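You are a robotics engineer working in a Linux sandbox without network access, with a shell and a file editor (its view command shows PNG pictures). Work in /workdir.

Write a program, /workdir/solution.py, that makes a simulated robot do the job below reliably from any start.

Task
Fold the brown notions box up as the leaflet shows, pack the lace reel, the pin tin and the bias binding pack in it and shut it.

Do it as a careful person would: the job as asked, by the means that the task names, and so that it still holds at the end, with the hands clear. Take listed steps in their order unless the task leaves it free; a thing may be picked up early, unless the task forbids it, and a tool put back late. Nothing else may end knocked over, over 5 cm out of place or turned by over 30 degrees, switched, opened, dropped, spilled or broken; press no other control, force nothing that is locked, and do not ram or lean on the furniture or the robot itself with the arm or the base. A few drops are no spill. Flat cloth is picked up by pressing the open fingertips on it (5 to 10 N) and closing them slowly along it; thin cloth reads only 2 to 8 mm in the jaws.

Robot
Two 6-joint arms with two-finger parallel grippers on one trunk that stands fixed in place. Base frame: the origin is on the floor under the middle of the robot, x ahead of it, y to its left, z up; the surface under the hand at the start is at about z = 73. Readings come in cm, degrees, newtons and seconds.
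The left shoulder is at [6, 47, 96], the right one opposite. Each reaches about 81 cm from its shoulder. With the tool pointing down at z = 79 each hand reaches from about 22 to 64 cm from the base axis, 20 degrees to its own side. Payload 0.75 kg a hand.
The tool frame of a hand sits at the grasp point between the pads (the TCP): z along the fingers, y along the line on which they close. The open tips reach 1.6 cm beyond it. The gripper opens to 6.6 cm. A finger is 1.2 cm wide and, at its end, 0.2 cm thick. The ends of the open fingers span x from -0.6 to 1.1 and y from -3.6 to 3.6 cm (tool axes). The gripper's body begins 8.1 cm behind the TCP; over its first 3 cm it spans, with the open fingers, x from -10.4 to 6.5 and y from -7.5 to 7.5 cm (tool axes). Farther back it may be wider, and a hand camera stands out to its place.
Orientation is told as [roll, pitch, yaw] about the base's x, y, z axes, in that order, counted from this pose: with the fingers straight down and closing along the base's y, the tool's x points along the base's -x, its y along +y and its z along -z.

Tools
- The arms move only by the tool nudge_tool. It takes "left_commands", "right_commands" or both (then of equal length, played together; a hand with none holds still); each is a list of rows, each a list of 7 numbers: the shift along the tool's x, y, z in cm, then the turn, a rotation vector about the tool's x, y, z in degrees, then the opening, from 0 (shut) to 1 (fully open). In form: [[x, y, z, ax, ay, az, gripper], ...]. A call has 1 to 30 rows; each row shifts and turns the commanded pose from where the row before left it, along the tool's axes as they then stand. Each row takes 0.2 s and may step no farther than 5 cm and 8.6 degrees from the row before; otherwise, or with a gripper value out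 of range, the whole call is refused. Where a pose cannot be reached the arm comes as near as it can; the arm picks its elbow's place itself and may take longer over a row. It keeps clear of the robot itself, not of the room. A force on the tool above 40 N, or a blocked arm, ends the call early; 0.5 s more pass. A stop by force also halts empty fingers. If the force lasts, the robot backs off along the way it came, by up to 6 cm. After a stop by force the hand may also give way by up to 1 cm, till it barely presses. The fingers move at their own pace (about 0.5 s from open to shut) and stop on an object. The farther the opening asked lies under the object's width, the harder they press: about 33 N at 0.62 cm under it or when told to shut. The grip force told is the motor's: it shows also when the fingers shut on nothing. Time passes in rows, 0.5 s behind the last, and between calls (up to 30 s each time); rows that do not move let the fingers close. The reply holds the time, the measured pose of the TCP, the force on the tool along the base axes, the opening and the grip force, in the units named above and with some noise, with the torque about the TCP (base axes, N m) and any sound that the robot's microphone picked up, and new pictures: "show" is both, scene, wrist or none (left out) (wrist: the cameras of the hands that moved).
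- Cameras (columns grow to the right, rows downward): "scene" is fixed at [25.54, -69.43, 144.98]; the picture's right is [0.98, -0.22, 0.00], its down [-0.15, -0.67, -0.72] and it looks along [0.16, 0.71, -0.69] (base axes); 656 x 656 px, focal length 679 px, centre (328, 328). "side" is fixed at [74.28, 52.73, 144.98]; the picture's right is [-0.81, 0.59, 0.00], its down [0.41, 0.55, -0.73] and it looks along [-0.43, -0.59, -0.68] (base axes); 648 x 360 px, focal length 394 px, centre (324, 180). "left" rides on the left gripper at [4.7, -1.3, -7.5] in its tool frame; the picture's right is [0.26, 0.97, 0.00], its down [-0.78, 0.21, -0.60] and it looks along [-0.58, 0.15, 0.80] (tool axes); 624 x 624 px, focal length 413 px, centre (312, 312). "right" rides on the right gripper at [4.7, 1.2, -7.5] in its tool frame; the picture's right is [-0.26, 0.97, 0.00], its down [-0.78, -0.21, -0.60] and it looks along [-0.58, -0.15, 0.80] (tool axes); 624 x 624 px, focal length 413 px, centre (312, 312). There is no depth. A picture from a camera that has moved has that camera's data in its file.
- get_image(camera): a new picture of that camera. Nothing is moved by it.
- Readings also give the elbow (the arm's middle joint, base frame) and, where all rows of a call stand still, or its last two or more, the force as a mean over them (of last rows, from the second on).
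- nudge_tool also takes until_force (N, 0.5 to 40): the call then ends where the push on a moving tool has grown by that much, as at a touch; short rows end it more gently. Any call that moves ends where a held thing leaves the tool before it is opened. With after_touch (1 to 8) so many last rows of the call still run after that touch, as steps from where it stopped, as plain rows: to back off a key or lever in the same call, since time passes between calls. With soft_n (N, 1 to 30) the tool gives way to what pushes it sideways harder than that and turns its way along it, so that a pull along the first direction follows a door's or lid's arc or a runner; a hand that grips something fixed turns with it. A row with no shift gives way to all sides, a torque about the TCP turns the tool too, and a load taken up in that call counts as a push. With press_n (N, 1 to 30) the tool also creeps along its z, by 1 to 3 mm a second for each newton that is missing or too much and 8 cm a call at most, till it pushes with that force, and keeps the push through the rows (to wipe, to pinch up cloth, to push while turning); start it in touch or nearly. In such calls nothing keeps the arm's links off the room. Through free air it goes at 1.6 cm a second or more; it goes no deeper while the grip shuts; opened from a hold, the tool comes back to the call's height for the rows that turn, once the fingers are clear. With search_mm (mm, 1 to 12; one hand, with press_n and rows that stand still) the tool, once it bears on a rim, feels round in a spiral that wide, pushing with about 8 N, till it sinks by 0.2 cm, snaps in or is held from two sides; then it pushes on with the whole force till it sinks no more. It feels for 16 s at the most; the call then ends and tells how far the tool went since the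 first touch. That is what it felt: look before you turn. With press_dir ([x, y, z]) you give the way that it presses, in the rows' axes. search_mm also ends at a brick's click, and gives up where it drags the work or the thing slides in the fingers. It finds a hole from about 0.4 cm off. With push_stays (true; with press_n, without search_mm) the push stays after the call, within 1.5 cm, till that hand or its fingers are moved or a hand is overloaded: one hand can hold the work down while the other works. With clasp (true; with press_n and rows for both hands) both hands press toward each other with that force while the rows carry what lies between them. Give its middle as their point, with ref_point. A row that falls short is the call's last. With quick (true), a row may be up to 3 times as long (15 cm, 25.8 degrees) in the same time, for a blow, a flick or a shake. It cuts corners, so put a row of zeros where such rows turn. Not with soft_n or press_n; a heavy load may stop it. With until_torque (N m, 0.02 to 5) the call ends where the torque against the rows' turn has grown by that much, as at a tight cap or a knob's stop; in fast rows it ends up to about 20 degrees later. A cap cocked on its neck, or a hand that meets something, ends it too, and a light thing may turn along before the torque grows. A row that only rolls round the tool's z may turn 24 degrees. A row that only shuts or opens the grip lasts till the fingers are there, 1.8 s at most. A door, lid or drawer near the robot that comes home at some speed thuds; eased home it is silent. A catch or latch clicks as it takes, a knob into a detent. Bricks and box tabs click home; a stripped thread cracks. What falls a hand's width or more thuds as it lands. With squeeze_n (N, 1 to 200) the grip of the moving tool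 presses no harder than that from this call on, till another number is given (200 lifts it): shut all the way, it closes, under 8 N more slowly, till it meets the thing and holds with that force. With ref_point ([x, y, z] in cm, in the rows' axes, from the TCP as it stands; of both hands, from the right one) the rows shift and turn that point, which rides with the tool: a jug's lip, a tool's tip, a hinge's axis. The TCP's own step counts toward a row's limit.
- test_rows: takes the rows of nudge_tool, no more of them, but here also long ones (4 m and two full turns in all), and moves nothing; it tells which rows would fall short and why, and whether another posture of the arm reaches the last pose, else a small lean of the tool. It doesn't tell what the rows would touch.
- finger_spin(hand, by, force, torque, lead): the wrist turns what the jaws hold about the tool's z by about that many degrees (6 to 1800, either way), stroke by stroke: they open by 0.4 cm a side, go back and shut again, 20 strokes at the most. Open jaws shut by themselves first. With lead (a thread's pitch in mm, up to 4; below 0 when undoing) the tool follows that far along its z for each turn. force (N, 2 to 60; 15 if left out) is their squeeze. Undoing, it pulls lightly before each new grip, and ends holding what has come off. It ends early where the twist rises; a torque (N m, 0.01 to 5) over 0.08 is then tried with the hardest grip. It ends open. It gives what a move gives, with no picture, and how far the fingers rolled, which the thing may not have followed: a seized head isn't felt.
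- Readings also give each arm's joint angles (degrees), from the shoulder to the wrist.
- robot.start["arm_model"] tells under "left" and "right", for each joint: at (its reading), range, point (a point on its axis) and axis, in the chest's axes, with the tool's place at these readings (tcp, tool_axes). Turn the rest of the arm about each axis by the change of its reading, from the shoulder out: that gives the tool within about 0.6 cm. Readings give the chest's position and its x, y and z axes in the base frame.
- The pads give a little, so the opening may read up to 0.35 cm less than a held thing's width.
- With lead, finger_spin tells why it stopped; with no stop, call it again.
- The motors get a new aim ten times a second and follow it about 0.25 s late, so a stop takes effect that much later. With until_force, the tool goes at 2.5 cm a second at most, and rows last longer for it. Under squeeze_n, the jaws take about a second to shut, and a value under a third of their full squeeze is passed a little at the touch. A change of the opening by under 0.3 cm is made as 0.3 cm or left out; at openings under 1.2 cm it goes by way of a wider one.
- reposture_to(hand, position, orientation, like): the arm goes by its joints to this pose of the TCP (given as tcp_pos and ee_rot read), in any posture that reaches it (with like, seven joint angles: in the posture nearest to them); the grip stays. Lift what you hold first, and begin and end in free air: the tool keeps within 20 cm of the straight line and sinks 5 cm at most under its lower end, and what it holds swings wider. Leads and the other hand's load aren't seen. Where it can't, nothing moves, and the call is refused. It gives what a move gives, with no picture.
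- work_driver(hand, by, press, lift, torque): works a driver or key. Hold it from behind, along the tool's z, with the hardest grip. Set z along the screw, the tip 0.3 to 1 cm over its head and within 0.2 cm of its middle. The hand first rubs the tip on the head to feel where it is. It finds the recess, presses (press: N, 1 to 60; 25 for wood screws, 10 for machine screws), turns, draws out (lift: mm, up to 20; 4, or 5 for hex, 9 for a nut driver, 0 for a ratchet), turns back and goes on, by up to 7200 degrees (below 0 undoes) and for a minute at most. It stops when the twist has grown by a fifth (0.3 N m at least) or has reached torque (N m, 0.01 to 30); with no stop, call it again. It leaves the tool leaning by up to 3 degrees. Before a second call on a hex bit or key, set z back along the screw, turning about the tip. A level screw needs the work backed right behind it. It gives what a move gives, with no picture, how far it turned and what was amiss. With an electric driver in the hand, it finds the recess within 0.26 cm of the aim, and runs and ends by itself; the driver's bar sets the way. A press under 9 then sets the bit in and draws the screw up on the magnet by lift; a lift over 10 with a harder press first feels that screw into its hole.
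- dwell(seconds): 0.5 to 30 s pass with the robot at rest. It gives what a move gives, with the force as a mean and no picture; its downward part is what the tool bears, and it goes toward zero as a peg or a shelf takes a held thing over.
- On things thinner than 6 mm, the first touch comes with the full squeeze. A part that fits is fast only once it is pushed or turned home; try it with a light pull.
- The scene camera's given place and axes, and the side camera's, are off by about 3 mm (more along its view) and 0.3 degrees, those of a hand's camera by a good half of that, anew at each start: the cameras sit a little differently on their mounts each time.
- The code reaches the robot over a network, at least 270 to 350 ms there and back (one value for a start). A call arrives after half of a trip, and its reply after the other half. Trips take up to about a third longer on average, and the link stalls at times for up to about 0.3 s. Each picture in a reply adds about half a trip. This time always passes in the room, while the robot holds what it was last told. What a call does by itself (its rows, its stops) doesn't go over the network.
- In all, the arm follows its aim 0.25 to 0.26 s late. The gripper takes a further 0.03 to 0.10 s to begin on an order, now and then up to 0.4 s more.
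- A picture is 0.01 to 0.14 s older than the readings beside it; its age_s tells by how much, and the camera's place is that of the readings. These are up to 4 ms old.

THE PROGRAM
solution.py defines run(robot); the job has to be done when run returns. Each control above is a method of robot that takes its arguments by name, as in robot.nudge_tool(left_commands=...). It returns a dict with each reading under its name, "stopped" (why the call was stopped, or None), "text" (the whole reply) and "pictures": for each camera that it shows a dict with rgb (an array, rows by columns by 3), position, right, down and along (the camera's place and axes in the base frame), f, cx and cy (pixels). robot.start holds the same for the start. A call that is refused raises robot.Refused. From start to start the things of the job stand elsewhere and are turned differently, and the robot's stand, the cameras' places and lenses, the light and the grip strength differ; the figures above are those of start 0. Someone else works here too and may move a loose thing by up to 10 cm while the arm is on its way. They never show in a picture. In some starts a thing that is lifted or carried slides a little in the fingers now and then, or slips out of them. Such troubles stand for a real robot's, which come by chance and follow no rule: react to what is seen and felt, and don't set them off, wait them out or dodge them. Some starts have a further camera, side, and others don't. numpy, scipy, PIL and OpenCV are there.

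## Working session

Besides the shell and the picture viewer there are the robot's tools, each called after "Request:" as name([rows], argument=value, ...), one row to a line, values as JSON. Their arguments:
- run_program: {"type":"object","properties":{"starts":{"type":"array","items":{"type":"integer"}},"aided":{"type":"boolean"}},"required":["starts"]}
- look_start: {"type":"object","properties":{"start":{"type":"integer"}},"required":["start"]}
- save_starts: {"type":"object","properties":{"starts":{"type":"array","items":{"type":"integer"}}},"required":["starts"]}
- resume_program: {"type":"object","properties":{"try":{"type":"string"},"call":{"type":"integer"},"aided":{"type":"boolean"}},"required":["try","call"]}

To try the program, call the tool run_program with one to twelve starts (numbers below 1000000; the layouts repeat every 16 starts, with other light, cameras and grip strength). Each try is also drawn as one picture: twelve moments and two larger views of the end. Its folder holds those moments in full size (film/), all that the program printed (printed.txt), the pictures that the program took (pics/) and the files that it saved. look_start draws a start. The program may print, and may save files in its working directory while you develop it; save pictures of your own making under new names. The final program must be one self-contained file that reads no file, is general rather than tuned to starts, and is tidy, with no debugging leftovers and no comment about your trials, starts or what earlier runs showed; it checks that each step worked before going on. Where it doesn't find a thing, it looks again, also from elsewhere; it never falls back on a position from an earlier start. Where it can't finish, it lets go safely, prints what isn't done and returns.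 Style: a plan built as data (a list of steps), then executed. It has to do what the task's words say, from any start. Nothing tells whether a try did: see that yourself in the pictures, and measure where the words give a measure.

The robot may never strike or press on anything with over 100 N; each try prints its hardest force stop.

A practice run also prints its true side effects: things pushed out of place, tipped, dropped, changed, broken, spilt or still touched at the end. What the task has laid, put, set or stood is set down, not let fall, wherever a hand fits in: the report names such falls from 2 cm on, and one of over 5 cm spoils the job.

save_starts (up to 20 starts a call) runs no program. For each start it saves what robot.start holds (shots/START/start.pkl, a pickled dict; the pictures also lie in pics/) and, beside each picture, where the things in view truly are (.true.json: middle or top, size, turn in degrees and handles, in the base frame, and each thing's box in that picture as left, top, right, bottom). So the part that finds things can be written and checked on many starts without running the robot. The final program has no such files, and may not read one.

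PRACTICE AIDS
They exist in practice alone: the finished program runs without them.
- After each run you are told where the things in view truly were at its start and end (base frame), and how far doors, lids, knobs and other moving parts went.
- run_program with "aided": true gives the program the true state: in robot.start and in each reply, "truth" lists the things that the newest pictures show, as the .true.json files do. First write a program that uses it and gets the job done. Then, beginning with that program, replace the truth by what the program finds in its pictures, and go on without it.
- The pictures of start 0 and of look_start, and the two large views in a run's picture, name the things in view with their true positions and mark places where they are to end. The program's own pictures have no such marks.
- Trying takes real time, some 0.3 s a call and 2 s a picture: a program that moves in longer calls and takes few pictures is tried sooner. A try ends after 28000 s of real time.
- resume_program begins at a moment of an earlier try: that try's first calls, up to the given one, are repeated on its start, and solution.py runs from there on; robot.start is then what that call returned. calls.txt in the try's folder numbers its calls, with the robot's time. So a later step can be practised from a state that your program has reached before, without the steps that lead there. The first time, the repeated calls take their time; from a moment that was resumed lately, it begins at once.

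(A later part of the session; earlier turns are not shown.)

```bash
cd /workdir; wc -l src/*; ls runs | tail -8
```

```text
    79 src/00_head.py
   328 src/10_arm.py
   132 src/20_box.py
   303 src/30_vision.py
    64 src/35_calib.py
   102 src/37_goods.py
   186 src/50_job.py
   164 src/60_goods.py
   283 src/70_front.py
   181 src/72_wall.py
   141 src/80_lid.py
   164 src/85_shut.py
    79 src/90_plan.py
    78 src/dev_log.py
  2284 total
107_start0
107_start11
107_start13
107_start6
108_start0
108_start11
108_start13
108_start6
```

```bash
cd /workdir; cat src/00_head.py src/10_arm.py src/20_box.py
```

```text
"""Fold the notions box, pack the lace reel, the pin tin and the bias binding pack, and shut it.

The job is the list PLAN at the end of the file. Every step looks at the box with a hand camera,
acts, looks again to check the result, and is repeated if the check fails.

Units are cm, degrees and newtons. The box has its own frame: u across, v from the front wall
toward the lid, z up from the middle of the floor card. Points of a panel are given as they lie in
the flat blank.
"""
import itertools
from collections import namedtuple
from contextlib import suppress
from functools import cached_property, partial

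import cv2
import numpy as np
from scipy.spatial import cKDTree
from scipy.spatial.transform import Rotation


class Trouble(Exception):
    """A step did not come out as it should."""


# ---------------------------------------------------------------------------------- geometry

X, Y, UP = np.eye(3)
TABLE = 73.0


def unit(vector):
    return np.asarray(vector, float) / np.linalg.norm(vector)


def cos(angle):
    return np.cos(np.radians(angle))


def sin(angle):
    return np.sin(np.radians(angle))


def atan(y, x):
    return np.degrees(np.arctan2(y, x))


def wrap(angle):
    return (angle + 180) % 360 - 180


def turn(vector):
    """The rotation matrix of a rotation vector."""
    return cv2.Rodrigues(np.radians(np.asarray(vector, float)))[0]


def turn_of(matrix):
    """The rotation vector of a rotation matrix."""
    return Rotation.from_matrix(matrix).as_rotvec(degrees=True)


def heading(angle):
    return np.array([cos(angle), sin(angle), 0.0])


def grid(*axes):
    """All combinations of the given values, one to a row."""
    return np.stack(np.meshgrid(*axes, indexing="ij"), -1).reshape(-1, len(axes))


def span(half, step):
    """Values from -half to half, zero among them."""
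    count = int(half / step)
    return np.arange(-count, count + 1) * step


def outside(corners, points):
    """How far points lie outside the convex hull of the corners, seen from above."""
    hull = cv2.convexHull(np.float32([corner[:2] for corner in corners]))
    return -np.array([cv2.pointPolygonTest(hull, (float(point[0]), float(point[1])), True) for point in points])


# ---------------------------------------------------------------------------------- the arms

TIP = 1.6  # from the TCP to the fingertips
OPEN = 6.6
ROWS = 30  # to a call
TOOL = 19.97  # from the wrist to the TCP
UPPER_ARM = np.array([5.955, 0, 30])
FOREARM = 30.0
LOWEST = np.array([-175, -104, 20, -175, -105, -175])
HIGHEST = np.array([175, 70, 178, 175, 126, 175])
GIVE = np.array([0.87, 0.26, 0.2, 0.69, 0.33, 8.0])  # degrees that each joint yields to a N m
ERROR_SPREAD = np.r_[[1.5] * 6, [0.2] * 3]  # of the joints' zeros and of the camera's turn on its mount
FINGERS_DOWN = np.diag([-1.0, 1.0, -1.0])


class Aim(namedtuple("Aim", "position axes width load")):
    """A true pose for the tool, an opening, and the force and torque that the tool will meet there."""

    def shifted(self, shift):
        return self._replace(position=self.position + shift)

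    def raised(self, height):
        return self.shifted(height * UP).free()

    def opened(self, width):
        return self._replace(width=width)

    def free(self):
        return self._replace(load=np.zeros(6))

    def against(self, force, point=None):
        lever = TIP * self.axes[:, 2] if point is None else point - self.position
        return self._replace(load=np.r_[force, np.cross(lever, force)])


def tool_axes(pointing, closing):
    pointing = unit(pointing)
    closing = unit(closing - pointing * (closing @ pointing))
    return np.column_stack([np.cross(closing, pointing), closing, pointing])


def fingertip(point, axes, width=0.0, finger=0, corner=0.0, force=(0, 0, 0)):
    """The aim that brings one fingertip (finger -1 or 1), or the middle between both, to a point."""
    position = point - axes @ [corner, finger * width / 2, TIP]
    return Aim(position, axes, width, None).against(np.asarray(force, float), point)


def low_corner(axes, down=-UP):
    """Where along the tool's x a fingertip first touches a surface that lies in the given direction."""
    return 0.6 * np.clip(axes[:, 0] @ down / 0.05, -1, 1)


class Arm:
    """Kinematics and motion of one arm. Its joints are soft and their zeros are off, so every command
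    is corrected for the calibrated zeros, for gravity, for friction and for the expected load."""

    def __init__(self, link, name, side):
        self.link, self.name, self.side = link, name, side
        model = link.readings["arm_model"][name]
        self.shoulder = np.round(link.readings["chest position"], 1) + model["point"][1]
        self.signs = np.array([-side, 1, 1, -side, 1, -side])
        self.errors, self.camera_shift = np.zeros(9), np.zeros(3)
        self.opening = min(self.width, OPEN)
        self.steady = self.stale = False
        self.adopt()

    def reading(self, name):
        return self.link.readings[f"{self.name}_{name}"]

    @property
    def width(self):
        return self.reading("width")

    def read_pose(self):
        axes = Rotation.from_euler("xyz", self.reading("ee_rot"), degrees=True).as_matrix() @ FINGERS_DOWN
        return np.array(self.reading("tcp_pos")), axes

    def adopt(self):
        """Take the present pose as the target."""
        self.target, self.command = self.joints(), self.read_pose()
        self.friction, self.load, self.drifted = np.zeros(6), np.zeros(6), True

    def chain(self, joints):
        waist = turn(UP * joints[0])
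        upper = waist @ turn(Y * joints[1])
        elbow = self.shoulder + upper @ UPPER_ARM
        fore = upper @ turn(Y * joints[2])
        wrist = elbow + FOREARM * fore[:, 2]
        rolled = fore @ turn(UP * joints[3])
        tool = rolled @ turn(Y * joints[4]) @ turn(UP * joints[5])
        pivots = np.array([self.shoulder, self.shoulder, elbow, elbow, wrist, wrist])
        axes = np.array([UP, waist[:, 1], waist[:, 1], fore[:, 2], rolled[:, 1], tool[:, 2]])
        return wrist + TOOL * tool[:, 2], tool, pivots, axes

    def forward(self, joints):
        return self.chain(joints)[:2]

    def jacobian(self, joints):
        position, _, pivots, axes = self.chain(joints)
        return np.vstack([np.cross(axes, position - pivots).T, axes.T])

    def stretch(self, aim):
        return np.linalg.norm(aim.position - TOOL * aim.axes[:, 2] - self.shoulder)

    def inverse(self, position, axes, near=None):
        """True joint angles for a pose, or None where it is out of reach."""
        wrist = position - TOOL * axes[:, 2] - self.shoulder
        upper, offset = np.linalg.norm(UPPER_ARM), atan(UPPER_ARM[0], UPPER_ARM[2])
        bend = (wrist @ wrist - upper ** 2 - FOREARM ** 2) / (2 * upper * FOREARM)
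        if abs(bend) > 1:
            return None
        bend = np.degrees(np.arccos(bend))
        waist = atan(wrist[1], wrist[0])
        lift = atan(np.hypot(*wrist[:2]), wrist[2]) - atan(FOREARM * sin(bend), upper + FOREARM * cos(bend)) - offset
        rest = (turn(UP * waist) @ turn(Y * (lift + bend + offset))).T @ axes
        joints = np.array([waist, lift, bend + offset, atan(rest[1, 2], rest[0, 2]),
                           atan(np.hypot(rest[0, 2], rest[1, 2]), rest[2, 2]), atan(rest[2, 1], -rest[2, 0])])
        flipped = wrap(joints * [1, 1, 1, 1, -1, 1] + [0, 0, 0, 180, 0, 180])
        if near is not None and np.abs(flipped - near).sum() < np.abs(joints - near).sum():
            joints = flipped
        return joints if (joints > LOWEST + 1).all() and (joints < HIGHEST - 1).all() else None

    def reaches(self, aims, stretch=57.5):
        """Whether the arm can pass through these aims with some play left in every joint."""
        path = [self.inverse(aim.position, aim.axes) for aim in aims]
        if any(joints is None for joints in path) or max(map(self.stretch, aims)) > stretch:
            return False
        path = np.array(path)
        return bool((path[:, 3:] > [-120, 12, -170]).all() and (path[:, 3:] < [120, 120, 170]).all()
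                    and (np.abs(np.diff(path, axis=0)) < 120).all())

    def joints(self):
        """The joint readings, sharpened by the finer reading of the tool's pose."""
        joints = np.array(self.reading("joint angles"), float)[[0, 1, 3, 4, 5, 6]] * self.signs
        position, axes = self.forward(joints)
        read_position, read_axes = self.read_pose()
        slope = np.vstack([self.jacobian(joints) * np.r_[[np.radians(2.5)] * 3, 1, 1, 1][:, None], np.eye(6)])
        misfit = np.r_[2.5 * (read_position - position), turn_of(read_axes @ axes.T), np.zeros(6)]
        return joints + np.linalg.lstsq(slope, misfit, rcond=None)[0]

    def pose(self):
        """Where the tool truly is."""
        return Aim(*self.forward(self.joints() + self.errors[:6]), self.width, np.zeros(6))

    def aim(self):
        """Where the tool is meant to be."""
        return Aim(*self.forward(self.target + self.errors[:6]), self.opening, self.load)

    def solve(self, position, axes, near=None):
        joints = self.inverse(position, axes, None if near is None else near + self.errors[:6])
        if joints is None:
            raise Trouble(f"the {self.name} hand cannot reach {np.round(position)}")
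        return joints - self.errors[:6]

    def ordered_pose(self):
        """The pose to command so that the arm comes to rest at its target."""
        _, tool, pivots, axes = self.chain(self.target)
        masses = ((0.8, (pivots[1] + pivots[2]) / 2), (0.7, (pivots[2] + pivots[4]) / 2),
                  (0.9, pivots[4] + 7 * tool[:, 2]))
        shoulder, elbow = (sum(np.cross(centre - pivots[joint], -0.0981 * mass * UP) @ axes[joint]
                               for mass, centre in masses[joint - 1:]) for joint in (1, 2))
        sag = np.array([0, 0.145 * shoulder, 0.11 * elbow, 0, 0, 0])
        sticking = self.friction * [0.12, 0.35 + 0.055 * abs(shoulder), 0.3, 0.15, 0.2, 0.15]
        yielding = GIVE * (self.jacobian(self.target).T @ self.load) / 100
        return self.forward(self.target - sag + sticking - yielding)

    def advance(self, joints, opening, load):
        if not self.steady:
            self.friction = np.clip(self.friction + (joints - self.target) / 0.12, -1, 1)
        self.target, self.opening, self.load = joints, opening, load
        return (*self.ordered_pose(), opening)

    def row_to(self, position, axes, opening):
        """The row that takes the command to a pose, or as far toward it as a row may go."""
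        old_position, old_axes = self.command
        shift, spin = old_axes.T @ (position - old_position), turn_of(old_axes.T @ axes)
        share = 1 / max(1, np.linalg.norm(shift) / 4.9, np.linalg.norm(spin) / 8.5)
        self.command = old_position + old_axes @ shift * share, old_axes @ turn(spin * share)
        return [*map(float, np.r_[shift, spin] * share), float(np.clip(opening / OPEN, 0, 1))]

    def rows_needed(self, aim, step, spin):
        start = self.aim()
        return max(1, np.linalg.norm(aim.position - start.position) / step,
                   np.linalg.norm(turn_of(start.axes.T @ aim.axes)) / spin,
                   np.linalg.norm((aim.load - start.load)[:3]) / 5)

    def glide(self, aim, count):
        """Commands for a straight move to an aim."""
        start = self.aim()
        spin = turn_of(start.axes.T @ aim.axes)
        return [self.advance(self.solve(start.position + share * (aim.position - start.position),
                                        start.axes @ turn(share * spin), self.target),
                             aim.width, start.load + share * (aim.load - start.load))
                for share in np.arange(1, count + 1) / count]

    def go(self, *aims, **options):
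        return self.link.move({self: aims}, **options)

    def press(self, force, *aims, way=-UP, push_stays=True, **options):
        """Go through the aims while the tool bears with a force."""
        direction = [float(x) for x in aims[len(aims) // 2].axes.T @ way]
        self.drifted = True
        return self.go(*aims, press_n=float(force), press_dir=direction, push_stays=push_stays, **options)

    def home_in(self, aim):
        """Go to an aim and make up for what the readings show to be missing sideways. Gives that correction."""
        shift = np.zeros(3)
        for _ in range(4):
            self.go(*[aim.shifted(shift)] * 2, step=1)
            miss = (aim.position - self.pose().position) * [1, 1, 0]
            if np.linalg.norm(miss) < 0.12:
                break
            shift = shift + 0.8 * miss
        return shift

    def brace(self, way):
        """From now on, allow for the joints' friction as for a motion in this direction."""
        self.friction, self.steady = np.sign(np.linalg.solve(self.jacobian(self.target), np.r_[way, 0, 0, 0])), True
        self.friction[[0, 3, 5]] = 0

    def settle(self):
        """Set the command afresh, in free air, after it has crept or been reset."""
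        self.steady, self.load, self.friction = False, np.zeros(6), np.sign(self.target - self.joints())
        position, axes = self.ordered_pose()
        angles = Rotation.from_matrix(axes @ FINGERS_DOWN).as_euler("xyz", degrees=True)
        self.link.call("reposture_to", hand=self.name, position=position.tolist(), orientation=angles.tolist(),
                       like=np.insert(self.target * self.signs, 2, 0).tolist())
        self.command, self.drifted = (position, axes), False

    def rise(self, height):
        """Lift the fingertips straight up to a height."""
        aim = self.aim()
        self.steady = False
        lift = height - (aim.position + TIP * aim.axes[:, 2])[2]
        if lift > 0.3:
            self.go(aim.free(), self.within_reach(aim.raised(lift)), step=3)
        if self.drifted:
            self.settle()

    def within_reach(self, aim):
        """The aim, drawn in toward the shoulder as far as the arm needs."""
        inward = unit((self.shoulder - aim.position) * [1, 1, 0])
        while self.stretch(aim) > 59.3 and (self.shoulder - aim.position) @ inward > 10:
            aim = aim.shifted(0.5 * inward)
        return aim

    def travel(self, aim, height=82.0, **options):
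        """Rise, swing over by the joints with the fingertips above a height, and come down to the aim."""
        self.rise(height)
        above = self.within_reach(aim.raised(max(0, height - (aim.position + TIP * aim.axes[:, 2])[2])))
        start, goal = self.target, self.solve(above.position, above.axes)
        count = int(max(self.rows_needed(above, 4, 7), np.abs(goal - start).max() / 6)) + 1
        path = []
        for share in np.arange(1, count + 1) / count:
            position, axes = self.forward(start + share * (goal - start) + self.errors[:6])
            lack = max(0, height - (position + TIP * axes[:, 2])[2])
            path.append(self.within_reach(Aim(position + lack * UP, axes, aim.width, np.zeros(6))))
        if np.linalg.norm(above.position - aim.position) > 0.01:
            path.append(aim.free())
        self.go(*path, step=4.5, spin=8, **options)

    def picture(self):
        return View(self.link.call("get_image", camera=self.name)["pictures"][self.name], self)


class Link:
    """The robot with its two arms and its latest readings."""

    def __init__(self, robot):
        self.robot, self.readings, self.sounds = robot, dict(robot.start), ""
        self.arms = [Arm(self, "left", 1), Arm(self, "right", -1)]

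    def call(self, control, **arguments):
        try:
            reply = getattr(self.robot, control)(**arguments)
        except self.robot.Refused as refusal:
            for arm in self.arms:
                arm.drifted = True
            raise Trouble(f"{control} was refused: {refusal}") from refusal
        self.readings.update(reply)
        self.sounds += reply.get("heard") or ""
        return reply

    def fixed_views(self):
        names = [name for name in self.robot.start["pictures"] if name not in ("left", "right")]
        return [View(self.call("get_image", camera=name)["pictures"][name]) for name in names]

    def move(self, ways, step=2.5, spin=5.0, **options):
        """Take one or both arms through their aims, in step with each other."""
        commands = {arm: [] for arm in ways}
        try:
            for index in range(max(map(len, ways.values()))):
                aims = {arm: way[min(index, len(way) - 1)] for arm, way in ways.items()}
                count = int(np.ceil(max(arm.rows_needed(aim, step, spin) for arm, aim in aims.items()) - 1e-3))
                for arm, aim in aims.items():
                    commands[arm] += arm.glide(aim, count)
        except Trouble:
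            for arm in ways:
                arm.target, arm.load, arm.drifted = arm.joints(), np.zeros(6), True
            raise
        done, total = 0, len(next(iter(commands.values())))
        while done < total:
            self.restore([arm for arm in self.arms if arm not in ways])
            reply = self.call("nudge_tool", **options, **{
                f"{arm.name}_commands": [arm.row_to(*command) for command in planned[done:done + ROWS]]
                for arm, planned in commands.items()})
            stopped = reply["stopped"] or ""
            if stopped:
                for arm in self.arms:
                    arm.command, arm.drifted, arm.stale = arm.read_pose(), True, arm not in ways
            if "left the tool" in stopped:
                done += int(stopped.split("row ")[1].split()[0])
            elif stopped or "out of reach" in reply["text"]:
                for arm in ways:
                    arm.adopt()
                raise Trouble(stopped or "an arm fell short of its aim")
            else:
                done += ROWS

    def restore(self, arms):
        """A stop resets both commands; give an idle arm its own back, so that it goes on holding."""
        for arm in arms:
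            if arm.stale:
                arm.stale = False
                command = (*arm.ordered_pose(), arm.opening)
                self.call("nudge_tool", **{f"{arm.name}_commands": [arm.row_to(*command) for _ in range(2)]})


# ---------------------------------------------------------------------------------- the box

SKIN = 0.15  # half the thickness of the card
TABS = 3.1, 6.4  # where the inner wall's tabs and the floor's slots begin and end, to either side

Panel = namedtuple("Panel", "parent hinge outward length outline")


def blank_panels():
    """The panels of the blank. Each outline runs anticlockwise and begins with the hinge."""
    middle = {
        "floor": (None, 0, 0, [(8.65, -6.9), (8.65, 6.9)]),
        "front wall": ("floor", -6.9, -1, [(8.74, -6.9), (8.74, -11.7)]),
        "wall top": ("front wall", -11.7, -1, [(8.37, -11.7), (8.37, -12.41)]),
        "inner wall": ("wall top", -12.41, -1, [(8.33, -12.41), (8.12, -17.0)]),
        "back wall": ("floor", 6.9, 1, [(8.65, 6.9), (8.65, 11.7)]),
        "lid": ("back wall", 11.7, 1, [(8.2, 11.7), (8.2, 24.5)]),
        "flap": ("lid", 24.5, 1, [(7.7, 24.5), (6.6, 28.45)]),
    }
    paired = {
        "side": ("floor", (8.65, 0), (1, 0), 4.8, [(8.65, 6.57), (8.65, -6.57), (13.45, -6.57), (13.45, 6.57)]),
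        "front ear": ("side", (8.65, -6.57), (0, -1), 6.0,
                      [(13.28, -6.57), (8.95, -6.57), (8.95, -12.55), (12.28, -12.55), (13.28, -10.5)]),
        "back ear": ("side", (8.65, 6.57), (0, 1), 5.4,
                     [(8.95, 6.57), (13.28, 6.57), (13.28, 10.1), (12.28, 12.0), (8.95, 12.0)]),
        "wing": ("lid", (8.2, 19.3), (1, 0), 4.0,
                 [(8.2, 23.7), (8.2, 12.1), (9.3, 12.5), (10.4, 13.4), (11.4, 14.8), (12.2, 16.5), (12.2, 22.2)]),
    }
    panels = {}
    for name, (parent, v, way, (near, far)) in middle.items():
        outline = np.array([(-near[0], near[1]), near, far, (-far[0], far[1])])
        if way < 0:
            outline = outline * [-1, 1]
        panels[name] = Panel(parent, v * Y, way * Y, abs(far[1] - near[1]), outline)
    for (name, (parent, hinge, outward, length, outline)), (word, way) in itertools.product(
            paired.items(), (("left", -1), ("right", 1))):
        outline = np.array(outline) * [way, 1]
        if way < 0:
            outline = np.roll(outline[::-1], 2, 0)
        panels[f"{word} {name}"] = Panel(parent if parent in middle else f"{word} {parent}",
                                         np.array([way * hinge[0], hinge[1], 0]),
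                                         np.array([way * outward[0], outward[1], 0]), length, outline)
    return panels


PANELS = blank_panels()
NAMES = list(PANELS)


class Box:
    """The place of the box (x, y, yaw) and the angle of each crease, 0 when flat."""

    def __init__(self, place, angles=None):
        self.place = np.array(place, float)
        self.angles = {name: 0.0 for name in PANELS} | (angles or {})
        self.frames = {}

    def __getitem__(self, name):
        return self.angles[name]

    def bent(self, angles):
        return Box(self.place, self.angles | angles)

    def moved(self, place):
        return Box(place, self.angles)

    def frame(self, name="floor"):
        """The rotation and shift that take points of the flat blank to where this panel has them."""
        if name not in self.frames:
            parent, hinge, outward, _, _ = PANELS[name]
            if parent is None:
                self.frames[name] = turn(UP * self.place[2]), np.array([*self.place[:2], TABLE + SKIN])
            else:
                axes, origin = self.frame(parent)
                fold = turn(np.array([outward[1], -outward[0], 0]) * self.angles[name])
                self.frames[name] = axes @ fold, origin + axes @ (hinge - fold @ hinge)
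        return self.frames[name]

    def point(self, name, u, v, z=0.0):
        axes, origin = self.frame(name)
        return origin + axes @ [u, v, z]

    def outside(self, name, distance, gap=0.0, along=0.0):
        """The point on a panel's outer face at a distance from its hinge, or a gap off that face."""
        _, hinge, outward, _, _ = PANELS[name]
        return self.point(name, *(hinge + distance * outward + along * np.cross(outward, UP) - (SKIN + gap) * UP))

    def normal(self, name):
        """The way that a panel moves when it is folded further."""
        return self.frame(name)[0][:, 2]

    def hinge(self, name):
        """The middle of a panel's hinge, and the way that the panel points when it is unfolded."""
        parent, hinge, outward, _, _ = PANELS[name]
        return self.point(parent, *hinge), self.frame(parent)[0] @ outward

    @property
    def across(self):
        return heading(self.place[2])

    @property
    def backward(self):
        return heading(self.place[2] + 90)

    def footprint(self):
        """The corners of all panels, seen from above."""
        return np.array([self.point(name, *corner)[:2] for name in PANELS for corner in PANELS[name].outline])


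def edge_samples(spacing=0.4):
    """Points along all edges of the card: the panel, the point, the edge's outward normal, and the panel
    whose crease runs there (the floor's number for a free edge)."""
    rows = []
    for number, (name, panel) in enumerate(PANELS.items()):
        for index, (start, end) in enumerate(zip(panel.outline, np.roll(panel.outline, -1, 0))):
            length, way = np.linalg.norm(end - start), unit(end - start)
            for distance in np.arange(0.3, length - 0.25, spacing):
                point, normal = np.r_[start + distance * way, 0], np.array([way[1], -way[0], 0])
                joined = [k for k, child in enumerate(PANELS.values())
                          if child.parent == name and child.outward @ normal > 0.99]
                crease = number if index == 0 and panel.parent else joined[0] if joined else 0
                if name == "inner wall" and normal[1] < -0.99 and TABS[0] < abs(point[0]) < TABS[1]:
                    point += 0.27 * normal
                rows.append((number, point, normal, crease))
    for way, u, (v, facing) in itertools.product((-1, 1), np.arange(*TABS, spacing), ((-6.0, -1), (-6.45, 1))):
        rows.append((0, np.array([way * u, v, 0]), facing * Y, 0))
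    return [np.array(column) for column in zip(*rows)]


EDGE_PANEL, EDGE_POINT, EDGE_NORMAL, EDGE_CREASE = edge_samples()
```

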